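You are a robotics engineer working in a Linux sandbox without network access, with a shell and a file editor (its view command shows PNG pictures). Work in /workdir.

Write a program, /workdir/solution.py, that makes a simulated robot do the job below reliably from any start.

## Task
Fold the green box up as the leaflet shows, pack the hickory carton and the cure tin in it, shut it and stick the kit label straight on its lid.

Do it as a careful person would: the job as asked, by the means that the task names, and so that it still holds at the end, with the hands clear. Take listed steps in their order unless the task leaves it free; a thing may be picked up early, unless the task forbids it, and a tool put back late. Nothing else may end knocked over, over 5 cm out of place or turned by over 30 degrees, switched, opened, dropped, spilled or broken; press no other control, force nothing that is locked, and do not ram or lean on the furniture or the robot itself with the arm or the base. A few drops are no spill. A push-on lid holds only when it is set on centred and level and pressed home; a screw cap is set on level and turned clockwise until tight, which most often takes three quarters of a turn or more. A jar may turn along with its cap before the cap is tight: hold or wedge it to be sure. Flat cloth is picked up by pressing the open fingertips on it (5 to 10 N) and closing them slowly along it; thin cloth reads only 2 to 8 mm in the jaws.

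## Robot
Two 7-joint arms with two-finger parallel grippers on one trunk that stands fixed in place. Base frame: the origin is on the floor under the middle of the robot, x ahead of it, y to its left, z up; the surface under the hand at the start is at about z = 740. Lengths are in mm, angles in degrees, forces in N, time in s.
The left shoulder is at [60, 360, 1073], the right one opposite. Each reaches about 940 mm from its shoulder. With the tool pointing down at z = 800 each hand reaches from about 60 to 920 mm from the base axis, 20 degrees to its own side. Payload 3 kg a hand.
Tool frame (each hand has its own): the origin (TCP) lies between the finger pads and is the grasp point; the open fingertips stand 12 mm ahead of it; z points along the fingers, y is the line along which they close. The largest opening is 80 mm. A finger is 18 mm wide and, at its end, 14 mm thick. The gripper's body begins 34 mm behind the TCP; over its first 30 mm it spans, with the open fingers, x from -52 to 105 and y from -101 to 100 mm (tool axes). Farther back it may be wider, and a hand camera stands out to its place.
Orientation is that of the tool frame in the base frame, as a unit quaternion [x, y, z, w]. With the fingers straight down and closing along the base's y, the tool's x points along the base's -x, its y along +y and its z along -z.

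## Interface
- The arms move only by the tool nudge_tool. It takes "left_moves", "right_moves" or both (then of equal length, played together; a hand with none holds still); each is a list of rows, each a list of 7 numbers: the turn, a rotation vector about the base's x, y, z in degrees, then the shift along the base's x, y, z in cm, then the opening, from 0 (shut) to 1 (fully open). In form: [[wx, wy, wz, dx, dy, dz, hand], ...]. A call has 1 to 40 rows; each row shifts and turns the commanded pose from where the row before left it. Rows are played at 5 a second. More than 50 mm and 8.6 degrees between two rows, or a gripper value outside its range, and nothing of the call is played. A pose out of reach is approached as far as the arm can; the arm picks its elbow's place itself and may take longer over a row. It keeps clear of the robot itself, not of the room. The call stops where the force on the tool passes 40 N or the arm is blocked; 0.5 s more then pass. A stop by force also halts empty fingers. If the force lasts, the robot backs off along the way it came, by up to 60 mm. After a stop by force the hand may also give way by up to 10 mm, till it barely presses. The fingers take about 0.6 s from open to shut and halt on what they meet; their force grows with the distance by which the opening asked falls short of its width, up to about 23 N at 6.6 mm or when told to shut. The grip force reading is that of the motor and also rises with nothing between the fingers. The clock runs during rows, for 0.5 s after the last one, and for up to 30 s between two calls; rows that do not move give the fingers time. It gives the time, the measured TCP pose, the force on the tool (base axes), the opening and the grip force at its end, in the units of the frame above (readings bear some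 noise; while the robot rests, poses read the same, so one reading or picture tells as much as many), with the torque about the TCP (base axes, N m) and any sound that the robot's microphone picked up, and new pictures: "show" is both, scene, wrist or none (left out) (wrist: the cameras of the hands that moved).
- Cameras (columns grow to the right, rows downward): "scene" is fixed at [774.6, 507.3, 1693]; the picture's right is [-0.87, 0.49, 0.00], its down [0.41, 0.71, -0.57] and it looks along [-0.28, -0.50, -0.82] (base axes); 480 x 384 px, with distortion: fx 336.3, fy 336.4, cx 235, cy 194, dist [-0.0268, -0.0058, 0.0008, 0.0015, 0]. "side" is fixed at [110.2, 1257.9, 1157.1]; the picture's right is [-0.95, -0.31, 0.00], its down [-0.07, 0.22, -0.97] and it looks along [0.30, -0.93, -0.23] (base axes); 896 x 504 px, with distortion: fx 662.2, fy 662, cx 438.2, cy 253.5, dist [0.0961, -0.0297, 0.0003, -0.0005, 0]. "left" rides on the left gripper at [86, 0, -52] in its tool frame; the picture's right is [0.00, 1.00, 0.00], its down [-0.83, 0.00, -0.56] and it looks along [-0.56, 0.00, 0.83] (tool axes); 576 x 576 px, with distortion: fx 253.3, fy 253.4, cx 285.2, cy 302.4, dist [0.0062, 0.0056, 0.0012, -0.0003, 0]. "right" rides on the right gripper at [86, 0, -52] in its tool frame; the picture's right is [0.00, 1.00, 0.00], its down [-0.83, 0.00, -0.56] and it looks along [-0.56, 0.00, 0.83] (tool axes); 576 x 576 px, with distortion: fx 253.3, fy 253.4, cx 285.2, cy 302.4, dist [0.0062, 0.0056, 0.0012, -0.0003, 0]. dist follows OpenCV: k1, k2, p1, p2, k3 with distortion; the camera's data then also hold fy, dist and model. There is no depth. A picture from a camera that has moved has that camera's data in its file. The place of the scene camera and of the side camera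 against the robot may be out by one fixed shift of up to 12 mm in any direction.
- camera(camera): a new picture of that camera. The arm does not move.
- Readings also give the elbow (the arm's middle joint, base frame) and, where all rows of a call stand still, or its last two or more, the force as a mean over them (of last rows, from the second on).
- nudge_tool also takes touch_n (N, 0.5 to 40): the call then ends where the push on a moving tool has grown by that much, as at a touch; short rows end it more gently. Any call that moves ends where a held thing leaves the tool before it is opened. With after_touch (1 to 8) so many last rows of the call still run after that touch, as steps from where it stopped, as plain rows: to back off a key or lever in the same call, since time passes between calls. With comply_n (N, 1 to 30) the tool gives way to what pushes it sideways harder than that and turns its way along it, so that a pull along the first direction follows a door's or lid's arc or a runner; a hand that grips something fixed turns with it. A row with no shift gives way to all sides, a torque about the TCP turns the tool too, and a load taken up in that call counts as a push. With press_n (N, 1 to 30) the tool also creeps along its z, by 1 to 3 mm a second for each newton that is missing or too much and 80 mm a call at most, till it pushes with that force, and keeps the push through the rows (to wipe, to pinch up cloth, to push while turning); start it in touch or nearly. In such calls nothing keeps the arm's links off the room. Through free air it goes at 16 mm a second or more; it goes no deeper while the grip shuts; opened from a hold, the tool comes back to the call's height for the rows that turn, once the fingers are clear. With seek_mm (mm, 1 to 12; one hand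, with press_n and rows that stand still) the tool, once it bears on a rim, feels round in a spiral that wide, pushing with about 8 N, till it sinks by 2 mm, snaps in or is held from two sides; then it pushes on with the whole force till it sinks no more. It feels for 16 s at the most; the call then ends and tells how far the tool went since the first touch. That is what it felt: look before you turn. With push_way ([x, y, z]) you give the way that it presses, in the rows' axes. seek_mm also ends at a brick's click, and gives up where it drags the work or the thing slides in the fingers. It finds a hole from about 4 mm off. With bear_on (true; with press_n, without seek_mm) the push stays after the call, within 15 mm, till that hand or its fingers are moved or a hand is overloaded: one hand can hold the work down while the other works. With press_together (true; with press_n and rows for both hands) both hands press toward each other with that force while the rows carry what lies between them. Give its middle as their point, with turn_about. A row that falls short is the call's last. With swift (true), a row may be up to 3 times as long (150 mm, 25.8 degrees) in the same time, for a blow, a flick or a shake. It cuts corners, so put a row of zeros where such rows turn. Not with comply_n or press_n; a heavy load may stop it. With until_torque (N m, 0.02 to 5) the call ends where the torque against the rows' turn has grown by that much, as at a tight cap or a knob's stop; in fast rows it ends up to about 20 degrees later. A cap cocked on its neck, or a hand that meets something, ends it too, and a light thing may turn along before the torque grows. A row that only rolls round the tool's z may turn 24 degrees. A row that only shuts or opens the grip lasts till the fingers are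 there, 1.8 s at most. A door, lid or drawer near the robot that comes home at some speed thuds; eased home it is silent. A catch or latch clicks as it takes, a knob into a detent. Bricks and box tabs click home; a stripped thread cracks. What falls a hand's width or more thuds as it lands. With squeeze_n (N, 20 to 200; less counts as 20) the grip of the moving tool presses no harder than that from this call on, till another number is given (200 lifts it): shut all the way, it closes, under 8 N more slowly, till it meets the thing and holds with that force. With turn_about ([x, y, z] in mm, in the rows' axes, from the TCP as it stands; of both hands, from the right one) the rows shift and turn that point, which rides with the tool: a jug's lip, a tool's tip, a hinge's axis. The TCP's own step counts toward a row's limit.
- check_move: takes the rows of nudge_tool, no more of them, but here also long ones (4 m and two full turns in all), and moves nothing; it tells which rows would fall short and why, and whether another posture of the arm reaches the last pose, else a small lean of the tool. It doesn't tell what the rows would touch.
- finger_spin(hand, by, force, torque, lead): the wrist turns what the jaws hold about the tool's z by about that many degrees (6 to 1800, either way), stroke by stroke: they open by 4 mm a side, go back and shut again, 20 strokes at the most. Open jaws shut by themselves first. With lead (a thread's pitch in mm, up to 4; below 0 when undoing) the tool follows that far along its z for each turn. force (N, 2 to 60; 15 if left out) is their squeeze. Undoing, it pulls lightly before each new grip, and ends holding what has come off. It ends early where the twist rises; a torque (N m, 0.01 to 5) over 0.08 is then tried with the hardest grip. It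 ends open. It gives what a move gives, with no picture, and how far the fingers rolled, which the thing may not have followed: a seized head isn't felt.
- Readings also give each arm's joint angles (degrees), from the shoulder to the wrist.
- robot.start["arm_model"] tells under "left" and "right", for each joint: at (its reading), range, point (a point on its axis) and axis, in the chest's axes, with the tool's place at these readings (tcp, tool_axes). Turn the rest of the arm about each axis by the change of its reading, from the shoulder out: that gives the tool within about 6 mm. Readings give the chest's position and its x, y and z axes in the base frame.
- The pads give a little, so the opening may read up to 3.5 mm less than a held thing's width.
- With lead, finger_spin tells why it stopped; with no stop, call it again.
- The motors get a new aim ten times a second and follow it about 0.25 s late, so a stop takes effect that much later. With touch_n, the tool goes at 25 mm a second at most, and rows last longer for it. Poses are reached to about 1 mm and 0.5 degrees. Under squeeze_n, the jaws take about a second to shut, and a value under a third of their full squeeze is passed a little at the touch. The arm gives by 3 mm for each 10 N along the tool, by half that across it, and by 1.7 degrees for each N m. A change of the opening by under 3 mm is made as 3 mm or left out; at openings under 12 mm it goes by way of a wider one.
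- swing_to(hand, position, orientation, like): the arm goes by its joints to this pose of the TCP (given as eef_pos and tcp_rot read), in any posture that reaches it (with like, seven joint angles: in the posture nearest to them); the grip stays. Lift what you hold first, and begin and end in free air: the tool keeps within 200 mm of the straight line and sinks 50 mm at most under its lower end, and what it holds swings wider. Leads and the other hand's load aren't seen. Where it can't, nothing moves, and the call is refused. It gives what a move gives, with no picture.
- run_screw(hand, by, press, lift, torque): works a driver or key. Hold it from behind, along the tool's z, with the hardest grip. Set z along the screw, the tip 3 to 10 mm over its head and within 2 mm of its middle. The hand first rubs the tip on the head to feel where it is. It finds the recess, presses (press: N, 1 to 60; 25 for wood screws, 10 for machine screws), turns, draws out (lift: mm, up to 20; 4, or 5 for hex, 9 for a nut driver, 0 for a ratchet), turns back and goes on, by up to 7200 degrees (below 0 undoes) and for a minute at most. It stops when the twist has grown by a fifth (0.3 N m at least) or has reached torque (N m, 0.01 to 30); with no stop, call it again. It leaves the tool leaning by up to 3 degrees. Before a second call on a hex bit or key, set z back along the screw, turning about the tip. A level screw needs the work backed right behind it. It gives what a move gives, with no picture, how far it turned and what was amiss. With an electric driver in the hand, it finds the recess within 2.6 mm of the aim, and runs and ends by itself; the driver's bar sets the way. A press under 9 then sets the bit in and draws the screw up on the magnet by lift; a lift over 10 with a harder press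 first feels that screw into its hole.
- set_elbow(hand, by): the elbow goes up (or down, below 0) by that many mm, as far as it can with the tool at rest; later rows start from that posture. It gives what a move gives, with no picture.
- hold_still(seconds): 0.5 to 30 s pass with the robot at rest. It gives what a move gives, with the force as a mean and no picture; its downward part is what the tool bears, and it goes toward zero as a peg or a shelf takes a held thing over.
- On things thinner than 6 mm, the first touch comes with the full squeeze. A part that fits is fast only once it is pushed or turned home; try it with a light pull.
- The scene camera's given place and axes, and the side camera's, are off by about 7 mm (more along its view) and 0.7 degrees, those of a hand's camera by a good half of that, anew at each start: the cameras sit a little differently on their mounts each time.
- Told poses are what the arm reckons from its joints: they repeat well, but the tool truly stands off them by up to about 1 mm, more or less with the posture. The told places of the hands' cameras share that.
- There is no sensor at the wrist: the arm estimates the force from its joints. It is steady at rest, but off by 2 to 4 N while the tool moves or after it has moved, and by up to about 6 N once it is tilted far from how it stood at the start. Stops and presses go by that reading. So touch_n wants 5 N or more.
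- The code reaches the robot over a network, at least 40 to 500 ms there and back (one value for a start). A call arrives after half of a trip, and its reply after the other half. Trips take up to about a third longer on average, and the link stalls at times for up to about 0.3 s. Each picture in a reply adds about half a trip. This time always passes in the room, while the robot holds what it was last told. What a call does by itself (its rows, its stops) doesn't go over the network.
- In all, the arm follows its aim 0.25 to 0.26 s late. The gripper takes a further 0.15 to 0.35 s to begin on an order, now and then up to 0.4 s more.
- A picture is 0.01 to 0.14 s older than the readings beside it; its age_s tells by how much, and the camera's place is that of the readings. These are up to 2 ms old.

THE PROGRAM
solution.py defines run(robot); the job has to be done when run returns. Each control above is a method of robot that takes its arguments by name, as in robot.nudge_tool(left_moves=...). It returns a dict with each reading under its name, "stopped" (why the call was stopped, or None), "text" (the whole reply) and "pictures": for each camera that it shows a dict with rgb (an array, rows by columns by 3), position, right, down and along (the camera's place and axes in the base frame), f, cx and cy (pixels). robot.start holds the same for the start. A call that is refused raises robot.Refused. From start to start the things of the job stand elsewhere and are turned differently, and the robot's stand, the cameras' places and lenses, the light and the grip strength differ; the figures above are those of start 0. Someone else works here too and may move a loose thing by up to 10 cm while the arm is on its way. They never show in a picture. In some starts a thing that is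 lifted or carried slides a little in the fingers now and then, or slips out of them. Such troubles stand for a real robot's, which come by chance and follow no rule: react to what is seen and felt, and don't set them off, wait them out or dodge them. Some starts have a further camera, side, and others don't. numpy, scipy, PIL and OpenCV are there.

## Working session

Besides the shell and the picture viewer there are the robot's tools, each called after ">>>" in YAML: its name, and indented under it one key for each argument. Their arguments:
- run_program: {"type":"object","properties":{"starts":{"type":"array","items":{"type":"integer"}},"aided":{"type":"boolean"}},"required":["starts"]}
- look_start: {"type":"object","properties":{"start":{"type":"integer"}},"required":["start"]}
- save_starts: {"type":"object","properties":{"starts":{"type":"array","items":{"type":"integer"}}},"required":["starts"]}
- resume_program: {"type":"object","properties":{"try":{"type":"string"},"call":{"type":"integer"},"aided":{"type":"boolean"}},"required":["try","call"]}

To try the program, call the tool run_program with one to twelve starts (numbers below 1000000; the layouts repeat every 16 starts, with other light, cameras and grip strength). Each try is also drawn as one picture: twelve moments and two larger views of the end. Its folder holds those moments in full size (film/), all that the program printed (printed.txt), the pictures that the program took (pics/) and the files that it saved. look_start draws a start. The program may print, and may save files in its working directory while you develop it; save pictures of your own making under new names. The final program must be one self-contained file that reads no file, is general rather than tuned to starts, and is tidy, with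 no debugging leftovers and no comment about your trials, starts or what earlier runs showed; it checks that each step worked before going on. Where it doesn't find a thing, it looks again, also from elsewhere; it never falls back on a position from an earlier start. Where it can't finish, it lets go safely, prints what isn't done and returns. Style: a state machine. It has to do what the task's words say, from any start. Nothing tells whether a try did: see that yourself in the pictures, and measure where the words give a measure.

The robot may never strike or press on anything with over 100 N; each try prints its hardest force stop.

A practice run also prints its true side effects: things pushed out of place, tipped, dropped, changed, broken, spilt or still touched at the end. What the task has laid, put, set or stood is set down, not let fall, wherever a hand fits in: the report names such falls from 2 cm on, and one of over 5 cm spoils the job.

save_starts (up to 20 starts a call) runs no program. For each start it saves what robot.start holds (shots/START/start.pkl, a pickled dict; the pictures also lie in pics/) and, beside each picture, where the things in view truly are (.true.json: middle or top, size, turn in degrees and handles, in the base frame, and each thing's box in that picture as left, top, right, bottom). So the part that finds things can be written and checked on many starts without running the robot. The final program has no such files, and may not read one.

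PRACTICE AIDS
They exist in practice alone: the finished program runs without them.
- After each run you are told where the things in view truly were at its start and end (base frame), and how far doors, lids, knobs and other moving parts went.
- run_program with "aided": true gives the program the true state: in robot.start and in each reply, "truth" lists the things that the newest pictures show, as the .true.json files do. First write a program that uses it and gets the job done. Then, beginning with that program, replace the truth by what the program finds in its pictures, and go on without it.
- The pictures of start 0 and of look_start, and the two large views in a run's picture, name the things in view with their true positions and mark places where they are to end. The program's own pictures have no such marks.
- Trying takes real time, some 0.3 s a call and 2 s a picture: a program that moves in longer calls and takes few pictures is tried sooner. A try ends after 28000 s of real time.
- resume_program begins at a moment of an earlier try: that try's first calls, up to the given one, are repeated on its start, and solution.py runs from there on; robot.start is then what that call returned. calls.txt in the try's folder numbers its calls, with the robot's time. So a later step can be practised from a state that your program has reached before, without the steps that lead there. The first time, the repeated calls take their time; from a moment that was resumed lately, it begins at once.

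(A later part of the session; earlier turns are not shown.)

```bash
cd /workdir && cat src/c_vision.py; cat dev/dbg.py
```

```text
# ---------------------------------------------------------------- pictures

def hand_hulls(gap):
    """Convex parts of a hand, in tool axes from the middle of the fingertips."""
    hulls = [block((-31, 31), (-101, 101), (-112, -45)), block((-52, -31), (-17, 17), (-112, -54)),
             block((-50, 50), (-50, 50), (-290, -112)), block((80, 106), (-14, 14), (-80, -50)),
             block((31, 86), (-7, 7), (-100, -75))]
    for side in (-1, 1):
        inner = side * gap / 2
        hulls.append(block((-9, 9), (inner, inner + side * 14), (-20, 0)))
        hulls.append(np.vstack([block((-9, 9), (inner, inner + side * 15), [-18]),
                                block((-11, 11), (inner, inner + side * 28), [-46])]))
    return hulls


class View:
    """One picture of a hand camera. mount is that camera's turn and shift from its told place."""

    def __init__(self, arms, side, mount):
        shot = arms.reading["pictures"][HAND[side]]
        self.side, self.mount = side, mount
        self.told_eye = vec(*shot["position"]) - Z * TABLE_Z
        self.told_axes = np.array([shot["right"], shot["down"], shot["along"]]).T
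        self.focal = vec(shot["f"], shot.get("fy", shot["f"]))
        self.centre = vec(shot["cx"], shot["cy"])
        self.distortion = shot.get("dist", [0] * 5)
        rgb = cv2.GaussianBlur(np.asarray(shot["rgb"], np.float32), (0, 0), 0.7)
        self.size = rgb.shape[:2]
        self.hidden = self._robot_mask(arms)
        self.rgb, self.table_light = self._balanced(rgb)
        red, green, blue = np.moveaxis(self.rgb, 2, 0)
        self.light = self.rgb.mean(axis=2)
        self.greenness = green - (red + blue) / 2
        self.green = (green - np.maximum(red, blue) > 3 + 0.12 * green) & ~self.hidden

    def _robot_mask(self, arms):
        hulls = []
        for side in SIDES:
            tip, turn, gap = arms.on_table(side)
            parts = [turn.apply(hull) + tip for hull in hand_hulls(gap)]
            if side == self.side:
                hulls += parts[-4:]
            else:
                wrist, elbow = tip - turn.apply(Z) * 230, vec(*arms.reading[HAND[side] + "_elbow"]) - Z * TABLE_Z
                cube = block(*[(-65, 65)] * 3)
                hulls += parts + [cube + spot for spot in np.linspace(wrist, elbow, 6)]
        mask = cv2.dilate(self.paint(hulls), np.ones((15, 15), np.uint8)) > 0
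        mask[int(self.centre[1] + 0.8 * self.focal[1]):] = True
        return mask

    def _balanced(self, rgb):
        """The picture with its colour cast taken out, so that the table is grey, and how light that is."""
        pixels = rgb[::4, ::4][~self.hidden[::4, ::4]]
        top = pixels.max(axis=1)
        grey = pixels[(np.ptp(pixels, axis=1) < 0.2 * top) & (top > 60) & (top < 245)]
        if len(grey) < 200:
            return rgb, 200.0
        cast = np.median(grey / grey.mean(axis=1, keepdims=True), axis=0).astype(np.float32)
        return rgb / cast, float(np.percentile(grey.mean(axis=1), 60))

    @property
    def eye(self):
        return self.told_eye + self.told_axes @ self.mount[3:]

    def project(self, points, limit=1.9):
        """Pixels of table points; those too far off the axis give NaN."""
        axes = self.told_axes @ Rotation.from_rotvec(self.mount[:3], degrees=True).as_matrix()
        seen = (points - self.eye) @ axes
        x, y = np.moveaxis(seen[..., :2] / np.maximum(seen[..., 2:], 1e-3), -1, 0)
        square = np.minimum(x * x + y * y, 4.0)
        k1, k2, p1, p2, k3 = self.distortion
        gain = 1 + square * (k1 + square * (k2 + square * k3))
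        gain = np.where((seen[..., 2] > 5) & (np.hypot(x, y) < limit), gain, np.nan)
        bent = np.stack([x * gain + 2 * p1 * x * y + p2 * (square + 2 * x * x),
                         y * gain + 2 * p2 * x * y + p1 * (square + 2 * y * y)], axis=-1)
        return bent * self.focal + self.centre

    def over_table(self, edge):
        """The pixels that do not look past the table's near edge."""
        spots = (np.dstack(np.meshgrid(*map(np.arange, self.size[::-1]))) - self.centre) / self.focal
        rays = np.dstack([spots, np.ones(self.size)]) @ self.told_axes.T
        return (rays[..., 2] < 0) & ((edge + 8 - self.eye[0]) * rays[..., 2] > -self.eye[2] * rays[..., 0])

    def outline(self, points, outs, tangents):
        """Pixels of outline points, and the outline's outward normals in the picture."""
        pixels = self.project(points)
        normals = unit(self.project(points + tangents) - pixels)[:, ::-1] * vec(1, -1)
        return pixels, normals * np.sign(np.sum(normals * (self.project(points + outs) - pixels), axis=1))[:, None]

    def paint(self, hulls, shrink=1):
        """A mask of convex bodies, at 1/shrink of the picture's size."""
        mask = np.zeros((self.size[0] // shrink, self.size[1] // shrink), np.uint8)
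        pixels = (self.project(np.vstack(hulls), limit=8) + 0.5) / shrink - 0.5
        for part in np.split(pixels, np.cumsum([len(hull) for hull in hulls])[:-1]):
            part = part[np.isfinite(part[:, 0])]
            if len(part) > 2:
                cv2.fillConvexPoly(mask, cv2.convexHull((part * 16).astype(np.int32)), 1, shift=4)
        return mask

    def sample(self, image, pixels):
        """Values of an image at pixels; NaN outside the picture and behind the robot."""
        spots = np.nan_to_num(pixels, nan=-9).astype(np.float32)
        known = np.where(self.hidden, np.nan, image).astype(np.float32)
        return cv2.remap(known, spots, None, cv2.INTER_LINEAR, borderValue=np.nan)


class Plan:
    """A grid over the table, on which pictures are laid out as seen from above."""

    CELL = 4.0
    xs, ys = np.arange(100, 1100, CELL), np.arange(-800, 900, CELL)

    @classmethod
    def grid(cls, height):
        return np.stack(np.meshgrid(cls.xs, cls.ys, [float(height)], indexing="ij"), axis=-1)[:, :, 0]

    @classmethod
    def layers(cls, views, feature, height):
        return np.array([view.sample(feature(view), view.project(cls.grid(height))) for view in views])

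    @classmethod
    def votes(cls, views, feature, height):
        """From -1 where no view shows the feature to 1 where all do; 0 where none sees the spot."""
        layers = 2 * cls.layers(views, feature, height) - 1
        return (np.nansum(layers, axis=0) / np.maximum(np.isfinite(layers).sum(axis=0), 1)).astype(np.float32)

    @classmethod
    def stencil(cls, hulls, yaw, radius):
        size = int(radius / cls.CELL)
        mask = np.zeros((2 * size + 1, 2 * size + 1), np.uint8)
        for hull in hulls:
            cells = rot(Z, yaw).apply(hull)[:, 1::-1] / cls.CELL + size
            cv2.fillConvexPoly(mask, cv2.convexHull((cells * 16).astype(np.int32)), 1, shift=4)
        return mask.astype(np.float32)

    @classmethod
    def cover(cls, hulls):
        """The cells under convex bodies."""
        mask = np.zeros((len(cls.xs), len(cls.ys)), np.uint8)
        for hull in hulls:
            cells = (hull[:, 1::-1] - (cls.ys[0], cls.xs[0])) / cls.CELL
            cv2.fillConvexPoly(mask, cv2.convexHull((cells * 16).astype(np.int32)), 1, shift=4)
        return mask > 0

    @classmethod
    def best_pose(cls, score, yaws):
        """The pose with the highest value among the maps score(yaw), and that value."""
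        best = (-np.inf, None)
        for yaw in yaws:
            values = score(yaw)
            i, j = np.unravel_index(np.argmax(values), values.shape)
            if values[i, j] > best[0]:
                best = (values[i, j], vec(cls.xs[i], cls.ys[j], yaw))
        return best[::-1]


def correlate(image, stencil):
    return cv2.filter2D(image, -1, stencil, borderType=cv2.BORDER_CONSTANT)


# ---------------------------------------------------------------- fitting shapes to pictures

def edge_offsets(view, image, pixels, normals, reach, falling):
    """How far out along each normal the best edge lies, and how steep it is.

    Where falling is set, only a fall of the image's value toward the outside counts.
    """
    steps = np.arange(-reach - 1, reach + 1.1, 0.5)
    line = pixels[:, None] + normals[:, None] * steps[:, None]
    beside = normals[:, None, ::-1] * vec(1.5, -1.5)
    profile = np.mean([view.sample(image, line + k * beside) for k in (-1, 0, 1)], axis=0)
    fall = (profile[:, :-2] - profile[:, 2:])
    fall = np.where(falling[:, None], fall, np.abs(fall))
    seen = np.isfinite(fall).all(axis=1)
    fall = np.nan_to_num(fall)
    peak = 1 + np.argmax((fall * (1 - 0.5 * (steps[1:-1] / reach) ** 2))[:, 1:-1], axis=1)
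    before, top, after = (fall[np.arange(len(fall)), peak + k] for k in (-1, 0, 1))
    fine = np.clip((after - before) / np.maximum(2 * (2 * top - before - after), 1e-3), -1, 1)
    return steps[peak + 1] + 0.5 * fine, np.where(seen, top, np.nan)


def find_edges(shape, view, reach):
    """Match the shape's outline to a view: chosen points, their normals, targets and weights."""
    points, outs, tangents = shape.rims(view.eye)
    pixels, normals = view.outline(points, outs, tangents)
    image, clear, faint = shape.contrast(view, points, outs, tangents)
    chosen = np.flatnonzero((clear | faint) & np.isfinite(normals[:, 0]))
    if len(chosen) == 0:
        return chosen, np.zeros((0, 2)), np.zeros((0, 2)), np.zeros(0)
    pixels, normals, clear = pixels[chosen], normals[chosen], clear[chosen]
    offsets, steepness = edge_offsets(view, image, pixels, normals, reach, clear)
    weights = np.clip(steepness / 3 - 0.5, 0, 1) * np.where(clear, 1, 0.4)
    seen = np.isfinite(weights)
    return chosen[seen], normals[seen], (pixels + normals * offsets[:, None])[seen], weights[seen]


def fit_edges(shape, views, spread, reaches=(8, 5, 3, 3), mounts=(), least=12):
    """Move the shape's outline onto the edges in the views; spread is how unsure its state is.

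    The camera mounts that are given are fitted along. Returns the share of edge points that agree,
    or 0 where fewer than least of them show.
    """
    free = np.flatnonzero(spread)
    knobs = [(shape.state, k) for k in free] + [(mount, k) for mount in mounts for k in range(6)]
    doubt = np.r_[spread[free], np.tile([0.5, 0.5, 0.5, 4, 4, 4], len(mounts))]
    prior = np.r_[shape.state[free], np.zeros(6 * len(mounts))]

    def misses(matches):
        return np.concatenate([np.sum(normals * (view.project(shape.rims(view.eye)[0][chosen]) - targets), axis=1)
                               for view, (chosen, normals, targets, _) in zip(views, matches)])

    for reach in reaches:
        matches = [find_edges(shape, view, reach) for view in views]
        weights = np.concatenate([match[3] for match in matches])
        miss = np.nan_to_num(misses(matches))
        if len(miss) < least:
            return 0.0
        slopes = []
        for values, k in knobs:
            values[k] += 0.1
            slopes.append(np.nan_to_num(misses(matches) - miss) / 0.1)
            values[k] -= 0.1
        slopes, change = np.array(slopes).T, np.zeros(len(knobs))
        drift = prior - [values[k] for values, k in knobs]
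        for scale in np.geomspace(reach / 2, max(0.7, reach / 6), 6):
            trust = weights / (1 + ((miss + slopes @ change) / scale) ** 2) ** 2
            change = np.linalg.solve(slopes.T @ (slopes * trust[:, None]) + np.diag(4 / doubt ** 2),
                                     4 * drift / doubt ** 2 - slopes.T @ (trust * miss))
        for (values, k), delta in zip(knobs, change):
            values[k] += delta
    return float(np.mean((np.abs(miss + slopes @ change) < 1.5) & (weights > 0.1)))


def mismatch_with(views, feature, shrink=3):
    """A function that tells how badly convex bodies cover a feature: 0 is best, 1 is worst."""
    def small(mask):
        return cv2.resize(mask.astype(np.float32), None, fx=1 / shrink, fy=1 / shrink, interpolation=cv2.INTER_AREA)

    wanted = [(small(feature(view) & ~view.hidden), small(~view.hidden)) for view in views]

    def mismatch(hulls):
        shared = either = 1e-6
        for view, (mask, known) in zip(views, wanted):
            painted = view.paint(hulls, shrink) * known
            shared += np.minimum(painted, mask).sum()
            either += np.maximum(painted, mask).sum()
        return 1 - shared / either

    return mismatch


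def descend(cost, state, steps, rounds=4):
    """Lower cost() by changing state in place, one entry at a time, in steps that shrink."""
    best = cost()
    for scale in 0.5 ** np.arange(rounds):
        for _ in range(4):
            before = best
            for k in np.flatnonzero(steps):
                for step in (steps[k] * scale, -steps[k] * scale):
                    while True:
                        state[k] += step
                        value = cost()
                        if value > best - 1e-5:
                            state[k] -= step
                            break
                        best = value
            if best == before:
                break
    return best


def find_blank(views):
    """The flat blank, searched for all over the table; None if it is not there."""
    votes = Plan.votes(views, lambda view: view.green, CARD)
    hulls = Box.flat(TABLE).hulls()
    pose, score = Plan.best_pose(lambda yaw: correlate(votes, Plan.stencil(hulls, yaw, 340)), range(-180, 180, 4))
    return Box.flat(pose) if score > 0.5 * Plan.stencil(hulls, 0, 340).sum() else None


def edge_support(box, views, crease):
    """How much steeper the pictures are along a panel's outline than beside it."""
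    total = 0.0
    for view in views:
        points, outs, tangents = box.rims(view.eye)
        own = RIM_OWNER == SLOT[crease]
        points, outs, tangents = points[own], outs[own], tangents[own]
        image, clear, faint = box.contrast(view, points, outs, tangents)
        pixels, normals = view.outline(points, outs, tangents)
        shows = (clear | faint) & np.isfinite(normals[:, 0])
        if shows.any():
            steepness = edge_offsets(view, image, pixels[shows], normals[shows], 1, clear[shows])[1]
            total += np.nansum(np.clip(steepness / 5, 0, 1) - 0.5)
    return total


def follow_box(box, views, worked):
    """Bring the box up to date from the views. Returns the share of its outline that they confirm.

    The box holds what the last move should have made of it. The creases in worked may stand at any
    angle, and the move may also have failed and left all as it was last seen.
    """
    mismatch = mismatch_with(views, lambda view: view.green)
    loose = np.array([crease not in box.firm for crease in SLOT])
    spread = np.r_[10, 10, 5, 5.0 * loose]

    def cost():
        return mismatch(box.hulls())

    def scan(crease, step):
        costs = {}
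        for angle in np.arange(-42 * (crease == "lid" or crease[0] == "front ear"), 111, step):
            box[crease] = angle
            costs[angle] = cost() - 5e-4 * edge_support(box, views, crease) * (step < 5)
        box[crease] = min(costs, key=costs.get)

    def settle():
        descend(cost, box.state, (16, 16, 6), 3)
        for crease in worked:
            scan(crease, 6)
        descend(cost, box.state, np.r_[4, 4, 2, 4.0 * loose * [crease in LARGE_CREASES for crease in SLOT]], 2)
        fit_edges(box, views, spread, (6, 4))
        for crease in worked:
            if crease not in LARGE_CREASES:
                scan(crease, 3)
        return fit_edges(box, views, spread, (4, 3, 3))

    expected = box.state.copy()
    agreement = settle()
    if agreement < 0.55:
        box.state[:] = expected
        costs = {}
        for offset in block(range(-120, 121, 40), range(-120, 121, 40), range(-45, 46, 15)):
            box.state[:3] = expected[:3] + offset
            costs[tuple(box.pose)] = cost()
        box.state[:3] = min(costs, key=costs.get)
        agreement = settle()
    if worked:
        done, merit = box.state.copy(), agreement - cost()
        box.state[3:] = np.where(loose, box.last_seen[3:], 90)
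        if (undone := settle()) - cost() > merit + 0.03:
            agreement = undone
        else:
            box.state[:] = done
    if agreement > 0.5:
        box.last_seen = box.state.copy()
    else:
        box.state[:] = expected
    return agreement


def is_bare_table(view):
    slope = np.hypot(*np.gradient(np.log(cv2.GaussianBlur(view.light, (0, 0), 1.2) + 10)))
    smooth = cv2.dilate(slope, np.ones((3, 3), np.uint8)) < 0.035
    return smooth & (np.ptp(view.rgb, axis=2) < 6 + 0.1 * view.light) & (view.light > 0.42 * view.table_light)


def find_table_edge(views):
    """The x of the table's near edge."""
    votes = Plan.votes(views, lambda view: is_bare_table(view) | view.green, 0)
    profile = votes[:, np.abs(Plan.ys - 100) < 450].mean(axis=1)
    rise = np.convolve(profile, np.r_[np.ones(12), -np.ones(12)], "same")
    return float(Plan.xs[12 + np.argmax(rise[12:len(rise) // 2])]) - Plan.CELL


def find_label(views, edge):
    """The label on its dark feeder, on the right of the table and within reach; None if it is not there."""
    def stencil(yaw):
        label = Plan.stencil([slab(LABEL_WIDTH - 8, LABEL_LENGTH - 8, 0, 0)], yaw, 120)
        rest = Plan.stencil([FEEDER], yaw, 120) * (1 - Plan.stencil([slab(LABEL_WIDTH, LABEL_LENGTH, 0, 0)], yaw, 120))
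        return (rest / rest.sum() - label / label.sum()) / 2

    votes = Plan.votes(views, lambda view: (view.light < 0.6 * view.table_light) & ~view.green, FEEDER_HEIGHT)
    votes[Plan.xs < edge] = -1
    grid = Plan.grid(0)
    possible = (grid[..., 1] < -60) & (np.linalg.norm(grid[..., :2] - SHOULDER[RIGHT], axis=-1) < 860)
    for _ in range(3):
        pose, score = Plan.best_pose(lambda yaw: correlate(votes, stencil(yaw)) * possible, range(-180, 180, 5))
        label = Label(pose, FEEDER_HEIGHT)
        if score > 0.5 and fit_edges(label, views, vec(8, 8, 5, 2), (6, 4, 3, 3), least=45) > 0.8:
            return label
        possible &= ~Plan.cover([placed(pose, slab(100, 100, 0, 0))])
    return None


def find_item(item, views, edge, base=0.0):
    """How the item lies on the table, flat or on its side; None if it is not seen."""
    def stencil(size, yaw):
        top = Plan.stencil([slab(size[0], size[1], 0, 0)], yaw, 110)
        ring = Plan.stencil([slab(size[0] + 44, size[1] + 44, 0, 0)], yaw, 110) - top
        return (top / top.sum() - ring / ring.sum()) / 2

    length, width, height = item.size
    coloured, found = {view: item.colour(view) & view.over_table(edge) for view in views}, []
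    for size in ((length, width, height), (length, height, width)):
        votes = Plan.votes(views, coloured.get, base + size[2])
        pose, score = Plan.best_pose(lambda yaw: correlate(votes, stencil(size, yaw)), range(-90, 90, 10))
        if score < 0.45:
            continue
        near = [placed(pose, slab(size[0] + 50, size[1] + 50, base, base + 60))]
        mismatch = mismatch_with(views, lambda view: solid(coloured[view]) & (view.paint(near) > 0), 1)
        shape = slab(size[0], size[1], base, base + size[2])
        found.append((descend(lambda: mismatch([placed(pose, shape)]), pose, (3, 3, 4), 3), Lie(pose, size)))
    worst, lie = min(found, key=lambda entry: entry[0], default=(1, None))
    return lie if worst < 0.4 else None


def lies_in_box(item, views, pose):
    """Whether the item shows in the open box at this pose, and nowhere on or beside its walls."""
    inside = near = 0
    for view in views:
        coloured = ndimage.binary_opening(item.colour(view) & view.over_table(pose[0] - 80) & ~view.hidden)
        inside += (coloured * view.paint([placed(pose, slab(2 * WALL_U, 2 * HALF_V, 0, 56))])).sum()
        near += (coloured * view.paint([placed(pose, slab(2 * WALL_U + 30, 2 * HALF_V + 30, 0, 100))])).sum()
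    return inside > max(400, 0.9 * near)


def solid(mask):
    """The mask with the print on a thing filled in."""
    return ndimage.binary_fill_holes(cv2.morphologyEx(mask.astype(np.uint8), cv2.MORPH_CLOSE, np.ones((5, 5), np.uint8)))


class Room:
    """How far each spot is from the nearest thing that stands up from the table, or from what was not seen."""

    def __init__(self, views, edge, low_things, tall_things):
        bare = (np.nan_to_num(Plan.layers(views, is_bare_table, 0)) > 0.9).any(axis=0)
        bare |= ndimage.binary_dilation(Plan.cover(low_things), iterations=5)
        bare[Plan.xs < edge + 20] = True
        taken = ndimage.binary_opening(~bare, np.ones((2, 2))) | Plan.cover(tall_things)
        self.distance = (ndimage.distance_transform_edt(~taken) - ndimage.distance_transform_edt(taken)) * Plan.CELL

    def clearance(self, points):
        cells = (points[..., :2] - (Plan.xs[0], Plan.ys[0])) / Plan.CELL
        return ndimage.map_coordinates(self.distance, np.moveaxis(cells, -1, 0), order=1, mode="nearest")


# ================================================================ DEBUG LAYER
import os as _os, pickle as _pk, sys as _sys, time as _time, base64 as _b64, zlib as _zl, traceback as _tb
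np.set_printoptions(precision=1, suppress=True, linewidth=250, formatter={'float': lambda x: '%.0f' % x})
_log = open('log.txt', 'w')
def print(*a):
    _log.write(' '.join(str(x) for x in a)+'\n'); _log.flush()
_NAMES = {'front': 'front wall', 'back': 'back wall', 'lid': 'lid', 'tuck': 'tuck flap', 'outer': 'outer wall', 'rim': 'wall top', 'inner': 'inner wall', 'front ear': 'front ear', 'back ear': 'back ear', 'wing': 'lid wing'}
_SH = {'front': 'F', 'back': 'B', 'lid': 'lid', 'tuck': 'tk', 'outer': 'O', 'rim': 'T', 'inner': 'I', 'front ear': 'fe', 'back ear': 'be', 'wing': 'w'}
def _tn(c): return 'green box '+(_NAMES[c] if isinstance(c, str) else HAND[c[1]]+' '+_NAMES[c[0]])
def _sh(c): return _SH[c] if isinstance(c, str) else HAND[c[1]][0].upper()+_SH[c[0]]
class _D: n = 0; job = None; truth = {}; fresh = {}; looks = 0; reading = None
def _where():
    f = _sys._getframe(2); out = []
    while f and f.f_code.co_name != 'run':
        if f.f_code.co_name not in ('both', 'one', 'sided', 'press', 'ease_in', 'call', '<lambda>', '<dictcomp>') and not f.f_code.co_name.startswith('_'): out.append('%s:%d' % (f.f_code.co_name, f.f_lineno))
        f = f.f_back
    return out[0] if out else ''
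class _Spy:
    def __init__(s, robot): s.r = robot; s.start = robot.start; s.Refused = robot.Refused
    def __getattr__(s, name):
        def call(**kw):
            try: r = getattr(s.r, name)(**kw)
            except s.Refused as e: print('REFUSED', name, str(e)[:150]); raise
            _D.n += 1
            if name != 'nudge_tool':
                print('  #%d %s %s' % (_D.n, name, r['text'][:150].replace('\n', ' / ') if name == 'check_move' else (np.array(kw['like']), np.array(r[kw['hand']+'_joint angles'])) if name == 'swing_to' else '')); return r
            _D.fresh = {t['name']: t for t in r.get('truth') or []}; _D.truth.update(_D.fresh); a = _D.job.arms; old = a.reading; a.reading = _D.reading = r
            t = '  #%d %s t=%.0f' % (_D.n, _where(), r['time_s'])
            for side in SIDES:
                if HAND[side]+'_moves' in kw: t += ' | %s%s F%s g%.1f' % (HAND[side][0], np.array2string(a.at(side).tip, formatter={'float': lambda x: '%.1f' % x}), a.force(side), a.gap(side))
                elif np.linalg.norm(a.force(side)) > 7: t += ' | (%s F%s)' % (HAND[side][0], a.force(side))
            a.reading = old
            if r['stopped']: t += ' TOUCH' if 'as much as was asked' in r['stopped'] else ' STOP: '+str(r['stopped'])[:200]
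            extra = [l for l in r['text'].split('\n') if not l.startswith(('left_', 'right_', 'time_s', 'chest', 'left joints', 'right joints', 'stops so far')) and l.strip() and l != r['stopped']]
            if 'out of reach' in r['text'] or 'blocked' in r['text'] or any(r[h+'_joint angles'][5] < 18 or r[h+'_joint angles'][3] > 160 or abs(r[h+'_joint angles'][2]) > 75 for h in ('left', 'right') if h+'_moves' in kw): t += ' J%s%s' % (np.array(r['left_joint angles']), np.array(r['right_joint angles']))
            if extra: t += ' || '+' / '.join(extra)[:250]
            b = _D.fresh.get('green box')
            if b:
                t += ' ## '+' '.join('%s=%.0f' % (_sh(c), _D.fresh[_tn(c)]['now']) for c in SLOT if _tn(c) in _D.fresh and 1.5 < abs(_D.fresh[_tn(c)]['now']) and not (abs(_D.fresh[_tn(c)]['now']-90) < 1.5 and c[0] in ('outer', 'rim', 'inner', 'front ear', 'back ear')))
                t += ' box%s y%.0f' % (local(a.frame, vec(*b['centre']))[:2], wrap(b['yaw']-a.frame[2])) + (' tilt%d' % b['tilt'] if b['tilt'] else '')
            l = _D.fresh.get('kit label')
            if l and _where().startswith(('peel', 'lay', 'press_on', 'face_l')): t += ' label%s y%.1f t%d' % (np.array2string(local(a.frame, vec(*l['centre']))-Z*740, formatter={'float': lambda x: '%.1f' % x}), wrap(l['yaw']-a.frame[2]), l['tilt'])
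            print(t); return r
        return call
def _pack_reading(r):
    r = {k: v for k, v in r.items() if k != 'arm_model'}
    r['pictures'] = {k: dict(p, rgb=cv2.imencode('.png', np.asarray(p['rgb']))[1]) for k, p in r['pictures'].items()}
    return r
_follow = follow_box
def follow_box(box, views, worked=(), **kw):
    prior = box.state.copy(); seen = box.last_seen.copy(); t0 = _time.process_time(); q = _follow(box, views, worked, **kw); T = _D.fresh; _D.looks += 1
    _pk.dump(dict(reading=_pack_reading(_D.reading), prior=prior, last_seen=seen, worked=list(worked), mounts=_D.job.mounts, result=box.state.copy(), firm=box.firm, truth=dict(_D.truth), kw=kw), open('look%03d.pkl' % _D.n, 'wb'))
    t = 'LOOK #%d q=%.2f %s cpu%.1f' % (_D.n, q, box.pose, _time.process_time()-t0)
    if 'green box' in T: t += ' err[%.1f %.1f %.1f]' % (*(box.pose[:2]-T['green box']['centre'][:2]), wrap(box.pose[2]-T['green box']['yaw']))
    for c in SLOT:
        tr = T.get(_tn(c), {}).get('now')
        if (abs(box[c]) > 3 or abs(tr or 0) > 3) and not (abs(box[c]-90) < 4 and abs((tr or 90)-90) < 4 and not isinstance(c, str)): t += ' %s=%.0f' % (_sh(c), box[c])+('(%.0f)' % tr if tr is not None and abs(tr-box[c]) > 3 else '')
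    print(t)
    if CHEAT and 'green box' in T:
        for c in SLOT:
            if _tn(c) in T and abs(T[_tn(c)]['now']-box[c]) > 6: box[c] = T[_tn(c)]['now']
        if np.linalg.norm(box.pose[:2]-T['green box']['centre'][:2]) > 4: box.state[:3] = (*T['green box']['centre'][:2], T['green box']['yaw'])
        return 1
    return q
_find_item = find_item
def find_item(item, views, *a, **k):
    lie = _find_item(item, views, *a, **k); T = _D.truth.get(item.name)
    if len(a) > 1 or not lie: _pk.dump(dict(reading=_pack_reading(_D.reading), mounts=_D.job.mounts, args=a, item=item.name), open('item%03d.pkl' % _D.n, 'wb'))
    print('ITEM', item.name, lie and (lie.pose, lie.size[2]), T and lie and 'err[%.1f %.1f %.1f]' % (*(lie.pose[:2]-T['centre'][:2]), wrap(lie.pose[2]-T['yaw'], 180))); return lie
def _save_job(job, name):
    d = {k: v for k, v in job.__dict__.items() if k not in ('arms', 'views', 'visits', 'taken_from')}
    d['box'] = job.box and job.box.state; d['firm'] = job.box and job.box.firm; d['label'] = job.label and job.label.state; d['room'] = job.room and np.clip(job.room.distance, -60, 120).round().astype(np.int8)
    d['lies'] = {i.name: l and tuple(l) for i, l in job.lies.items()}; d['packed'] = [i.name for i in job.packed]; d['asked'] = job.arms.asked_gap; d['state'] = name; d['n'] = _D.n
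    open('state%03d.bin' % _D.n, 'wb').write(_b64.b64encode(_zl.compress(_pk.dumps(d))))
def _load_job(job, blob):
    d = _pk.loads(_zl.decompress(_b64.b64decode(blob))); N = {i.name: i for i in ITEMS}
    job.arms.asked_gap = d.pop('asked'); name = d.pop('state'); _D.n = d.pop('n'); job.__dict__.update(d); job.fresh = False
    job.box = Box(d['box']); job.box.firm = job.__dict__.pop('firm', set()); job.label = Label(d['label'][:3], d['label'][3]); job.room = Room.__new__(Room); job.room.distance = d['room'].astype(float)
    job.lies = {N[k]: Lie(*l) for k, l in d['lies'].items()}; job.packed = {N[k] for k in d['packed']}
    return getattr(job, FIRST or name)
class _End(BaseException): pass
def _wrap_state(name):
    f = getattr(Job, name)
    def g(self):
        _save_job(self, name)
        if name == STOP_AT: raise _End
        print('STATE %s #%d t=%.0f' % (name, _D.n, self.arms.reading['time_s']))
        try: return f(self)
        except Trouble as e:
            print('TROUBLE', name, e); _D.troubles = getattr(_D, 'troubles', 0)+1
            if _D.troubles > MAX_TROUBLE: raise _End
            raise
    g.__name__ = name; g.__doc__ = f.__doc__; setattr(Job, name, g)
for _n, _f in list(vars(Job).items()):
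    if callable(_f) and (_f.__doc__ or 'A')[0].islower() and not _n.startswith('_'): _wrap_state(_n)
def run(robot):
    job = _D.job = Job(_Spy(robot))
    try: job.run(_load_job(job, BLOB) if BLOB else None)
    except _End: print('END')
    except Exception: print(_tb.format_exc())
    T = _D.truth
    if 'green box' in T and 'kit label' in T:
        p = vec(*T['green box']['centre'][:2], T['green box']['yaw']); print('RESULT', *['%s%s y%.0f t%d;' % (n, local(p, vec(*T[n]['centre']))-Z*740, wrap(T[n]['yaw']-p[2], 180 if n != 'kit label' else 360), T[n]['tilt']) for n in ('kit label', 'cure tin', 'hickory carton') if n in T], *['%s=%.0f' % (_sh(c), T[_tn(c)]['now']) for c in SLOT if _tn(c) in T and abs(T[_tn(c)]['now']-90) > 4])
    print('FINISHED #%d t=%.0f' % (_D.n, job.arms.reading['time_s']))
_held = Job.held_label
def _h(self, side):
    p = _held(self, side); print('HELD', np.array2string(p, formatter={'float': lambda x: '%.1f' % x}))
    _pk.dump(dict(reading=_pack_reading(_D.reading), mounts=self.mounts, frame=self.arms.frame, side=side), open('held%03d.pkl' % _D.n, 'wb')); return p
Job.held_label = _h
```

```bash
cd /workdir && for s in 171 172 173 174 175; do echo == $s; grep -n "peel_label" runs/122_start$s/log.txt | head -7 | cut -c1-260; done; ls runs | tail -30
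```

```text
== 171
367:  #304 peel_label:1454 t=763 | r[-0.1 -28.9 99.3] F[3 -0 -1] g79.8 J[-11 -16 8 131 24 68 -103][31 -0 -39 165 44 4 -147] ## lid=91 Lw=91 box[-523 93] y-6 label[0.0 -0.2 75.0] y0.0 t0
368:  #305 peel_label:1455 t=765 | r[0.1 -16.8 71.1] F[2 -0 -0] g79.8 J[-11 -16 8 131 24 68 -103][28 11 -32 156 76 7 -172] ## lid=91 Lw=91 box[-523 93] y-6 label[0.0 -0.2 75.0] y0.0 t0
369:  #306 peel_label:1456 t=769 | r[0.5 11.3 96.8] F[1 -1 -0] g79.8 J[-11 -16 8 131 24 68 -103][33 7 -39 157 53 8 -151] ## lid=91 Lw=91 box[-523 93] y-6 label[0.1 11.9 93.0] y0.0 t22
370:  #307 peel_label:1457 t=772 | r[-1.0 -28.0 86.8] F[3 0 -1] g0.4 J[-11 -16 8 131 24 68 -103][30 4 -35 161 64 5 -163] ## lid=91 Lw=91 box[-523 93] y-6 label[-0.4 6.9 97.0] y0.0 t8
371:  #308 peel_label:1458 t=773 | r[0.6 -24.5 103.5] F[1 -1 -0] g0.4 J[-11 -16 8 131 24 68 -103][30 -2 -40 165 32 4 -137] ## lid=91 Lw=91 box[-523 93] y-6 label[1.7 7.7 105.0] y0.0 t31
372:  #309 peel_label:1459 t=775 | r[0.4 -11.9 140.1] F[1 -0 -1] g0.4 J[-11 -16 8 131 24 68 -103][12 -9 -30 165 2 11 -114] ## lid=91 Lw=91 box[-523 93] y-6 label[1.8 8.7 123.0] y0.0 t58
373:  #310 peel_label:1460 t=778 | r[-30.9 0.5 205.1] F[2 -1 -1] g0.4 ## lid=91 Lw=91 box[-523 93] y-6 label[-30.0 0.5 179.0] y0.0 t90
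== 172
440:  #356 peel_label:1454 t=985 | r[0.1 -28.7 99.0] F[-0 1 -1] g80.0 ## Lw=93 Rw=91 box[-373 55] y-37 label[-0.0 0.7 75.0] y-0.4 t0
441:  #357 peel_label:1455 t=988 | r[-0.9 -16.7 72.2] F[-0 -1 -2] g80.0 ## B=91 Rw=91 box[-373 55] y-37 label[-0.0 0.7 75.0] y-0.4 t0
442:  #358 peel_label:1456 t=992 | r[0.1 10.1 96.5] F[1 -1 -2] g80.0 ## B=91 Rw=91 box[-373 55] y-37 label[-0.6 23.5 76.0] y-0.4 t0
443:  #359 peel_label:1457 t=995 | r[-0.0 -27.6 86.6] F[1 2 -0] g0.0 ## B=91 Rw=91 box[-373 55] y-37 label[-0.6 23.5 76.0] y-0.4 t0
444:  #360 peel_label:1458 t=997 | r[0.3 -24.3 104.1] F[1 -0 -2] g0.0 ## Lw=93 Rw=91 box[-373 55] y-37 label[-0.6 23.5 76.0] y-0.4 t0
445:  #361 peel_label:1459 t=999 | r[0.3 -12.0 140.2] F[1 0 -2] g0.0 ## Lw=93 Rw=91 box[-373 55] y-37 label[-0.6 23.5 76.0] y-0.4 t0
446:  #362 peel_label:1460 t=1002 | r[-30.5 0.1 205.1] F[1 1 -0] g0.0 ## B=91 Lw=93 Rw=91 box[-373 55] y-37 label[-0.6 23.5 76.0] y-0.4 t0
== 173
374:  #311 peel_label:1454 t=703 | r[0.7 -29.1 99.4] F[-2 -1 2] g79.8 J[-4 -16 2 131 22 67 -101][2 24 7 127 5 17 -114] ## B=91 lid=92 RT=88 Rw=90 box[-363 -11] y-28 label[0.3 -0.3 75.0] y0.4 t0
375:  #312 peel_label:1455 t=705 | r[-0.2 -17.4 71.0] F[-2 -2 0] g79.8 J[-4 -16 2 131 22 67 -101][3 29 6 124 4 15 -113] ## B=91 lid=92 RT=88 Rw=90 box[-363 -11] y-28 label[0.3 -0.3 75.0] y0.4 t0
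376:  #313 peel_label:1456 t=709 | r[0.8 11.1 96.5] F[-1 -2 -1] g79.8 ## B=91 lid=92 RT=88 Rw=90 box[-363 -11] y-28 label[1.1 6.0 95.0] y0.4 t26
377:  #314 peel_label:1457 t=712 | r[-1.0 -28.5 87.4] F[-3 1 1] g0.3 J[-4 -16 2 131 22 67 -101][2 26 7 127 4 16 -113] ## B=91 lid=92 RT=88 Rw=90 box[-363 -11] y-28 label[0.3 4.2 100.0] y0.4 t18
378:  #315 peel_label:1458 t=714 | r[0.4 -23.8 104.2] F[-2 -2 0] g0.3 ## B=91 lid=92 RT=88 Rw=90 box[-363 -11] y-28 label[1.1 3.7 108.0] y0.4 t49
379:  #316 peel_label:1459 t=716 | r[-0.0 -11.6 139.6] F[-1 -1 -1] g0.3 ## B=91 Lw=92 RT=88 Rw=90 box[-363 -11] y-28 label[0.7 2.8 126.0] y0.4 t72
380:  #317 peel_label:1460 t=718 | r[-30.0 -0.9 205.5] F[-1 -1 -1] g0.3 ## B=91 lid=92 RT=88 Rw=90 box[-363 -11] y-28 label[-28.8 -2.5 186.0] y-0.6 t93
== 174
424:  #347 peel_label:1454 t=963 | r[0.3 -28.6 99.6] F[1 1 -0] g79.6 J[-12 -16 8 131 24 68 -104][0 12 11 147 13 10 -123] ## B=91 lid=91 LT=84 Rw=91 box[-316 116] y-31 label[-0.8 0.6 75.0] y0.6 t0
425:  #348 peel_label:1455 t=966 | r[-0.2 -17.8 71.2] F[0 0 -1] g79.6 J[-12 -16 8 131 24 68 -104][0 18 11 145 13 6 -123] ## B=91 lid=91 LT=84 Rw=91 box[-316 116] y-31 label[-0.8 0.6 75.0] y0.6 t0
426:  #349 peel_label:1456 t=970 | r[-0.2 11.6 96.0] F[0 -0 -1] g79.6 J[-12 -16 8 131 24 68 -104][3 17 9 140 10 11 -120] ## B=91 lid=91 LT=84 Rw=91 box[-316 116] y-31 label[0.5 16.2 91.0] y-0.4 t0
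427:  #350 peel_label:1457 t=973 | r[-0.3 -28.3 88.1] F[0 3 -1] g0.5 J[-12 -16 8 131 24 68 -104][-1 14 12 147 14 7 -124] ## B=91 lid=91 LT=84 Rw=91 box[-316 116] y-31 label[-0.8 6.4 97.0] y0.6 t8
428:  #351 peel_label:1458 t=974 | r[0.8 -23.5 103.5] F[0 2 -2] g0.5 J[-12 -16 8 131 24 68 -104][-1 12 12 146 13 10 -123] ## B=91 lid=91 LT=84 Rw=91 box[-316 116] y-31 label[-0.1 9.5 104.0] y0.6 t31
429:  #352 peel_label:1459 t=977 | r[-0.5 -12.5 140.2] F[-0 1 -1] g0.5 J[-12 -16 8 131 24 68 -104][-0 7 12 145 11 16 -121] ## B=91 lid=91 LT=84 Rw=91 box[-316 116] y-31 label[-1.5 9.2 123.0] y0.6 t57
430:  #353 peel_label:1460 t=980 | r[-30.2 -0.2 205.3] F[-0 1 -1] g0.5 ## B=91 lid=91 LT=84 Rw=91 box[-316 116] y-31 label[-31.4 0.5 179.0] y-0.4 t90
== 175
432:  #352 peel_label:1454 t=995 | r[-0.6 -29.0 98.9] F[0 -0 -1] g79.9 J[2 -16 -2 132 21 66 -99][-6 12 -2 147 18 8 -118] ## lid=91 Lw=92 box[-502 -58] y-2 label[0.0 1.5 75.0] y-0.4 t0
433:  #353 peel_label:1455 t=998 | r[-0.2 -17.8 72.2] F[0 -1 -3] g79.9 J[2 -16 -2 132 21 66 -99][-8 18 0 144 20 6 -120] ## lid=91 Lw=92 box[-502 -58] y-2 label[0.0 1.5 75.0] y-0.4 t0
434:  #354 peel_label:1456 t=1002 | r[0.8 12.3 95.9] F[-0 -2 -2] g79.9 J[2 -16 -2 132 21 66 -99][-4 17 -4 140 16 11 -114] ## lid=91 Lw=92 box[-502 -58] y-2 label[0.1 6.5 95.0] y-0.4 t26
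435:  #355 peel_label:1457 t=1005 | r[-0.4 -29.0 87.3] F[0 -0 -2] g0.4 J[2 -16 -2 132 21 66 -99][-8 14 0 147 20 6 -119] ## lid=91 Lw=92 box[-502 -58] y-2 label[0.1 5.5 98.0] y-0.4 t12
436:  #356 peel_label:1458 t=1007 | r[0.3 -23.3 103.9] F[-1 -1 -5] g0.4 J[2 -16 -2 132 21 66 -99][-6 12 -2 146 17 9 -116] ## lid=91 Lw=92 box[-502 -58] y-2 label[0.2 8.5 106.0] y-0.4 t34
437:  #357 peel_label:1459 t=1009 | r[-0.2 -12.6 140.2] F[-0 0 -3] g0.4 J[2 -16 -2 132 21 66 -99][-5 7 -5 145 12 16 -112] ## lid=91 Lw=92 box[-502 -58] y-2 label[-0.9 6.5 124.0] y-0.4 t62
438:  #358 peel_label:1460 t=1012 | r[-29.0 -0.0 204.6] F[2 -0 -1] g0.4 ## lid=91 Lw=92 box[-502 -58] y-2 label[-30.0 0.2 181.0] y-0.4 t90
110_start140
111_start12
112_start12
113_start144
113_start145
113_start146
113_start149
114_start144
115_start144
116_start145
117_start145
118_start163
118_start164
118_start166
118_start167
118_start168
118_start169
119_start1
119_start10
119_start14
119_start15
119_start8
120_start163
121_start163
122_start170
122_start171
122_start172
122_start173
122_start174
122_start175
```

```bash
cd /workdir && for f in $(grep -l "peel_label" runs/*/log.txt); do echo $f $(grep "peel_label" $f | head -4 | tail -3 | sed -E 's/.*\| ([rl]\[[^]]*\]).* label(\[[^]]*\]) y[^ ]* (t[0-9]+).*/\1\2\3/' | cut -c1-60 | tr '\n' ' '); done | tail -50; ls runs/122_start172/pics | tail -30
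```

```text
runs/104_start13/log.txt #306 peel_label:1325 t=819 | r[0.7 -12.1 88.0] F[-1 2 1] g #307 peel_label:1326 t=821 | r[-0.3 -33.5 84.8] F[-2 7 15] #308 peel_label:1327 t=823 | r[0.2 -37.6 90.0] F[1 3 4] g0
runs/105_start13/log.txt r[0.1 -12.1 89.0][0.7 3.2 86.0]t0 r[0.5 -32.7 85.0][-0.2 -18.7 109.0]t64 r[-0.6 -39.2 87.4][0.3 -4.4 93.0]t3
runs/106_start13/log.txt r[-0.1 -0.4 98.9][0.8 9.9 92.0]t0 r[0.1 -25.9 87.5][0.8 9.9 92.0]t0 r[-0.4 -21.4 103.3][-0.1 12.6 100.0]t25
runs/109_start0/log.txt l[-0.3 -16.4 71.1][1.0 1.9 75.0]t0 l[0.0 11.3 96.3][0.5 13.6 93.0]t0 l[1.2 -27.8 88.7][0.9 10.0 94.0]t0
runs/109_start11/log.txt r[0.4 -17.2 71.8][0.0 0.0 75.0]t0 r[-0.7 11.3 96.3][0.4 17.0 91.0]t0 r[0.1 -27.7 88.6][-0.2 9.1 94.0]t1
runs/109_start2/log.txt l[0.3 -17.3 71.1][-1.0 -2.5 75.0]t0 l[-0.8 11.3 96.2][-1.0 15.0 91.0]t0 l[-0.1 -28.8 87.4][-0.9 7.3 94.0]t1
runs/109_start5/log.txt l[0.2 -16.5 71.0][-0.3 -0.6 75.0]t0 l[-0.9 10.7 96.6][-0.9 10.8 93.0]t0 l[0.7 -28.3 87.3][-0.3 8.6 94.0]t0
runs/113_start144/log.txt l[0.7 -17.8 71.6][0.2 -0.8 75.0]t0 l[-0.1 11.7 96.2][1.2 11.2 93.0]t0 l[0.4 -27.8 88.0][0.6 8.1 94.0]t0
runs/113_start146/log.txt l[-0.0 -17.5 71.6][-0.2 0.6 75.0]t0 l[0.3 10.9 97.9][-0.1 18.1 91.0]t0 l[0.5 -25.1 89.8][-0.4 -3.9 107.0]t60
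runs/114_start144/log.txt l[0.4 -17.2 72.9][0.3 -0.3 75.0]t0 l[-0.4 12.4 95.8][0.5 6.4 96.0]t28 l[0.2 -27.8 86.4][0.5 6.4 97.0]t9
runs/115_start144/log.txt l[0.3 -17.7 71.8][0.3 -0.4 75.0]t0 l[-0.3 11.4 95.9][0.7 10.8 93.0]t0 l[0.3 -27.3 88.7][1.1 9.5 94.0]t0
runs/116_start145/log.txt r[0.8 -15.8 72.3][0.7 0.3 75.0]t0 r[-0.1 11.1 96.3][0.1 5.6 95.0]t26 r[-0.0 -28.0 87.8][1.0 6.1 98.0]t13
runs/118_start164/log.txt r[-0.0 -16.0 71.4][0.4 0.1 75.0]t0 r[0.0 11.0 96.8][-0.3 17.3 91.0]t0 r[0.4 -21.5 93.1][0.3 16.5 94.0]t4
runs/118_start166/log.txt r[-0.3 -17.1 71.2][0.2 0.8 75.0]t0 r[0.1 12.0 96.8][0.3 17.8 91.0]t0 r[0.1 -28.5 86.5][-0.1 6.8 95.0]t3
runs/118_start167/log.txt r[0.6 -16.1 71.6][-0.3 0.2 75.0]t0 r[-0.2 10.1 96.5][-0.1 16.9 90.0]t0 r[0.2 -27.8 87.2][-0.1 7.4 96.0]t5
runs/118_start169/log.txt r[-0.4 -17.4 70.9][0.4 -0.1 75.0]t0 r[0.2 10.7 96.5][-0.2 15.7 91.0]t0 r[-0.2 -27.1 87.2][0.7 7.5 97.0]t8
runs/122_start171/log.txt r[0.1 -16.8 71.1][0.0 -0.2 75.0]t0 r[0.5 11.3 96.8][0.1 11.9 93.0]t22 r[-1.0 -28.0 86.8][-0.4 6.9 97.0]t8
runs/122_start172/log.txt r[-0.9 -16.7 72.2][-0.0 0.7 75.0]t0 r[0.1 10.1 96.5][-0.6 23.5 76.0]t0 r[-0.0 -27.6 86.6][-0.6 23.5 76.0]t0
runs/122_start173/log.txt r[-0.2 -17.4 71.0][0.3 -0.3 75.0]t0 r[0.8 11.1 96.5][1.1 6.0 95.0]t26 r[-1.0 -28.5 87.4][0.3 4.2 100.0]t18
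runs/122_start174/log.txt r[-0.2 -17.8 71.2][-0.8 0.6 75.0]t0 r[-0.2 11.6 96.0][0.5 16.2 91.0]t0 r[-0.3 -28.3 88.1][-0.8 6.4 97.0]t8
runs/122_start175/log.txt r[-0.2 -17.8 72.2][0.0 1.5 75.0]t0 r[0.8 12.3 95.9][0.1 6.5 95.0]t26 r[-0.4 -29.0 87.3][0.1 5.5 98.0]t12
346_right.json
346_right.png
355_left.json
355_left.png
355_right.json
355_right.png
369_left.json
369_left.png
369_right.json
369_right.png
388_left.json
388_left.png
388_right.json
388_right.png
408_left.json
408_left.png
408_right.json
408_right.png
409_right.json
409_right.png
417_right.json
417_right.png
420_left.json
420_left.png
420_right.json
420_right.png
421_right.json
421_right.png
429_right.json
429_right.png
```

```bash
cd /workdir && ls runs/122_start172/pics | sed -n '1,200p' | grep png | tr '\n' ' '; grep -n "face_label\|stick_label" runs/122_start172/log.txt | cut -c1-200 | head -20; cat dev/mont.py
```

```text
000_left.png 000_right.png 000_scene.png 000_side.png 001_left.png 001_right.png 002_left.png 002_right.png 004_left.png 004_right.png 008_left.png 009_left.png 021_left.png 022_left.png 024_left.png 036_left.png 037_left.png 037_right.png 046_left.png 046_right.png 059_left.png 059_right.png 067_left.png 067_right.png 088_left.png 088_right.png 121_left.png 121_right.png 145_left.png 145_right.png 176_left.png 176_right.png 191_left.png 191_right.png 211_left.png 211_right.png 228_left.png 228_right.png 246_left.png 246_right.png 269_left.png 269_right.png 293_left.png 293_right.png 296_left.png 297_left.png 303_left.png 303_right.png 304_left.png 305_left.png 311_left.png 317_left.png 317_right.png 318_left.png 319_left.png 324_left.png 331_left.png 331_right.png 346_left.png 346_right.png 355_left.png 355_right.png 369_left.png 369_right.png 388_left.png 388_right.png 408_left.png 408_right.png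 409_right.png 417_right.png 420_left.png 420_right.png 421_right.png 429_right.png 438:STATE stick_label #354 t=979
448:TROUBLE stick_label the label is still on its feeder
449:stick_label: the label is still on its feeder
451:STATE stick_label #364 t=1006
463:TROUBLE stick_label the label is still on its feeder
import sys, glob
from PIL import Image, ImageDraw
# usage: mont.py cols size files...
cols=int(sys.argv[1]); sz=int(sys.argv[2]); fs=sys.argv[3:]
ims=[]
for f in fs:
    crop=None
    if '@' in f: f,c=f.split('@'); crop=tuple(map(int,c.split(',')))
    im=Image.open(f).convert('RGB')
    if crop: im=im.crop(crop)
    k=sz/im.size[0]; im=im.resize((sz,int(im.size[1]*k)),Image.LANCZOS)
    ImageDraw.Draw(im).text((3,3),f.split('/')[-1][:-4],fill=(255,255,0)); ims.append(im)
rows=[ims[i:i+cols] for i in range(0,len(ims),cols)]
H=[max(i.size[1] for i in r) for r in rows]
W=Image.new('RGB',(sz*min(cols,len(ims)),sum(H))); y=0
for r,h in zip(rows,H):
    for i,im in enumerate(r): W.paste(im,(i*sz,y))
    y+=h
W.save('/workdir/tmp/a.png')
```

```bash
cd /workdir && P=runs/122_start172/pics; python3 dev/mont.py 2 600 $P/409_right.png $P/417_right.png $P/421_right.png $P/429_right.png
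```

```text
(no output)
```

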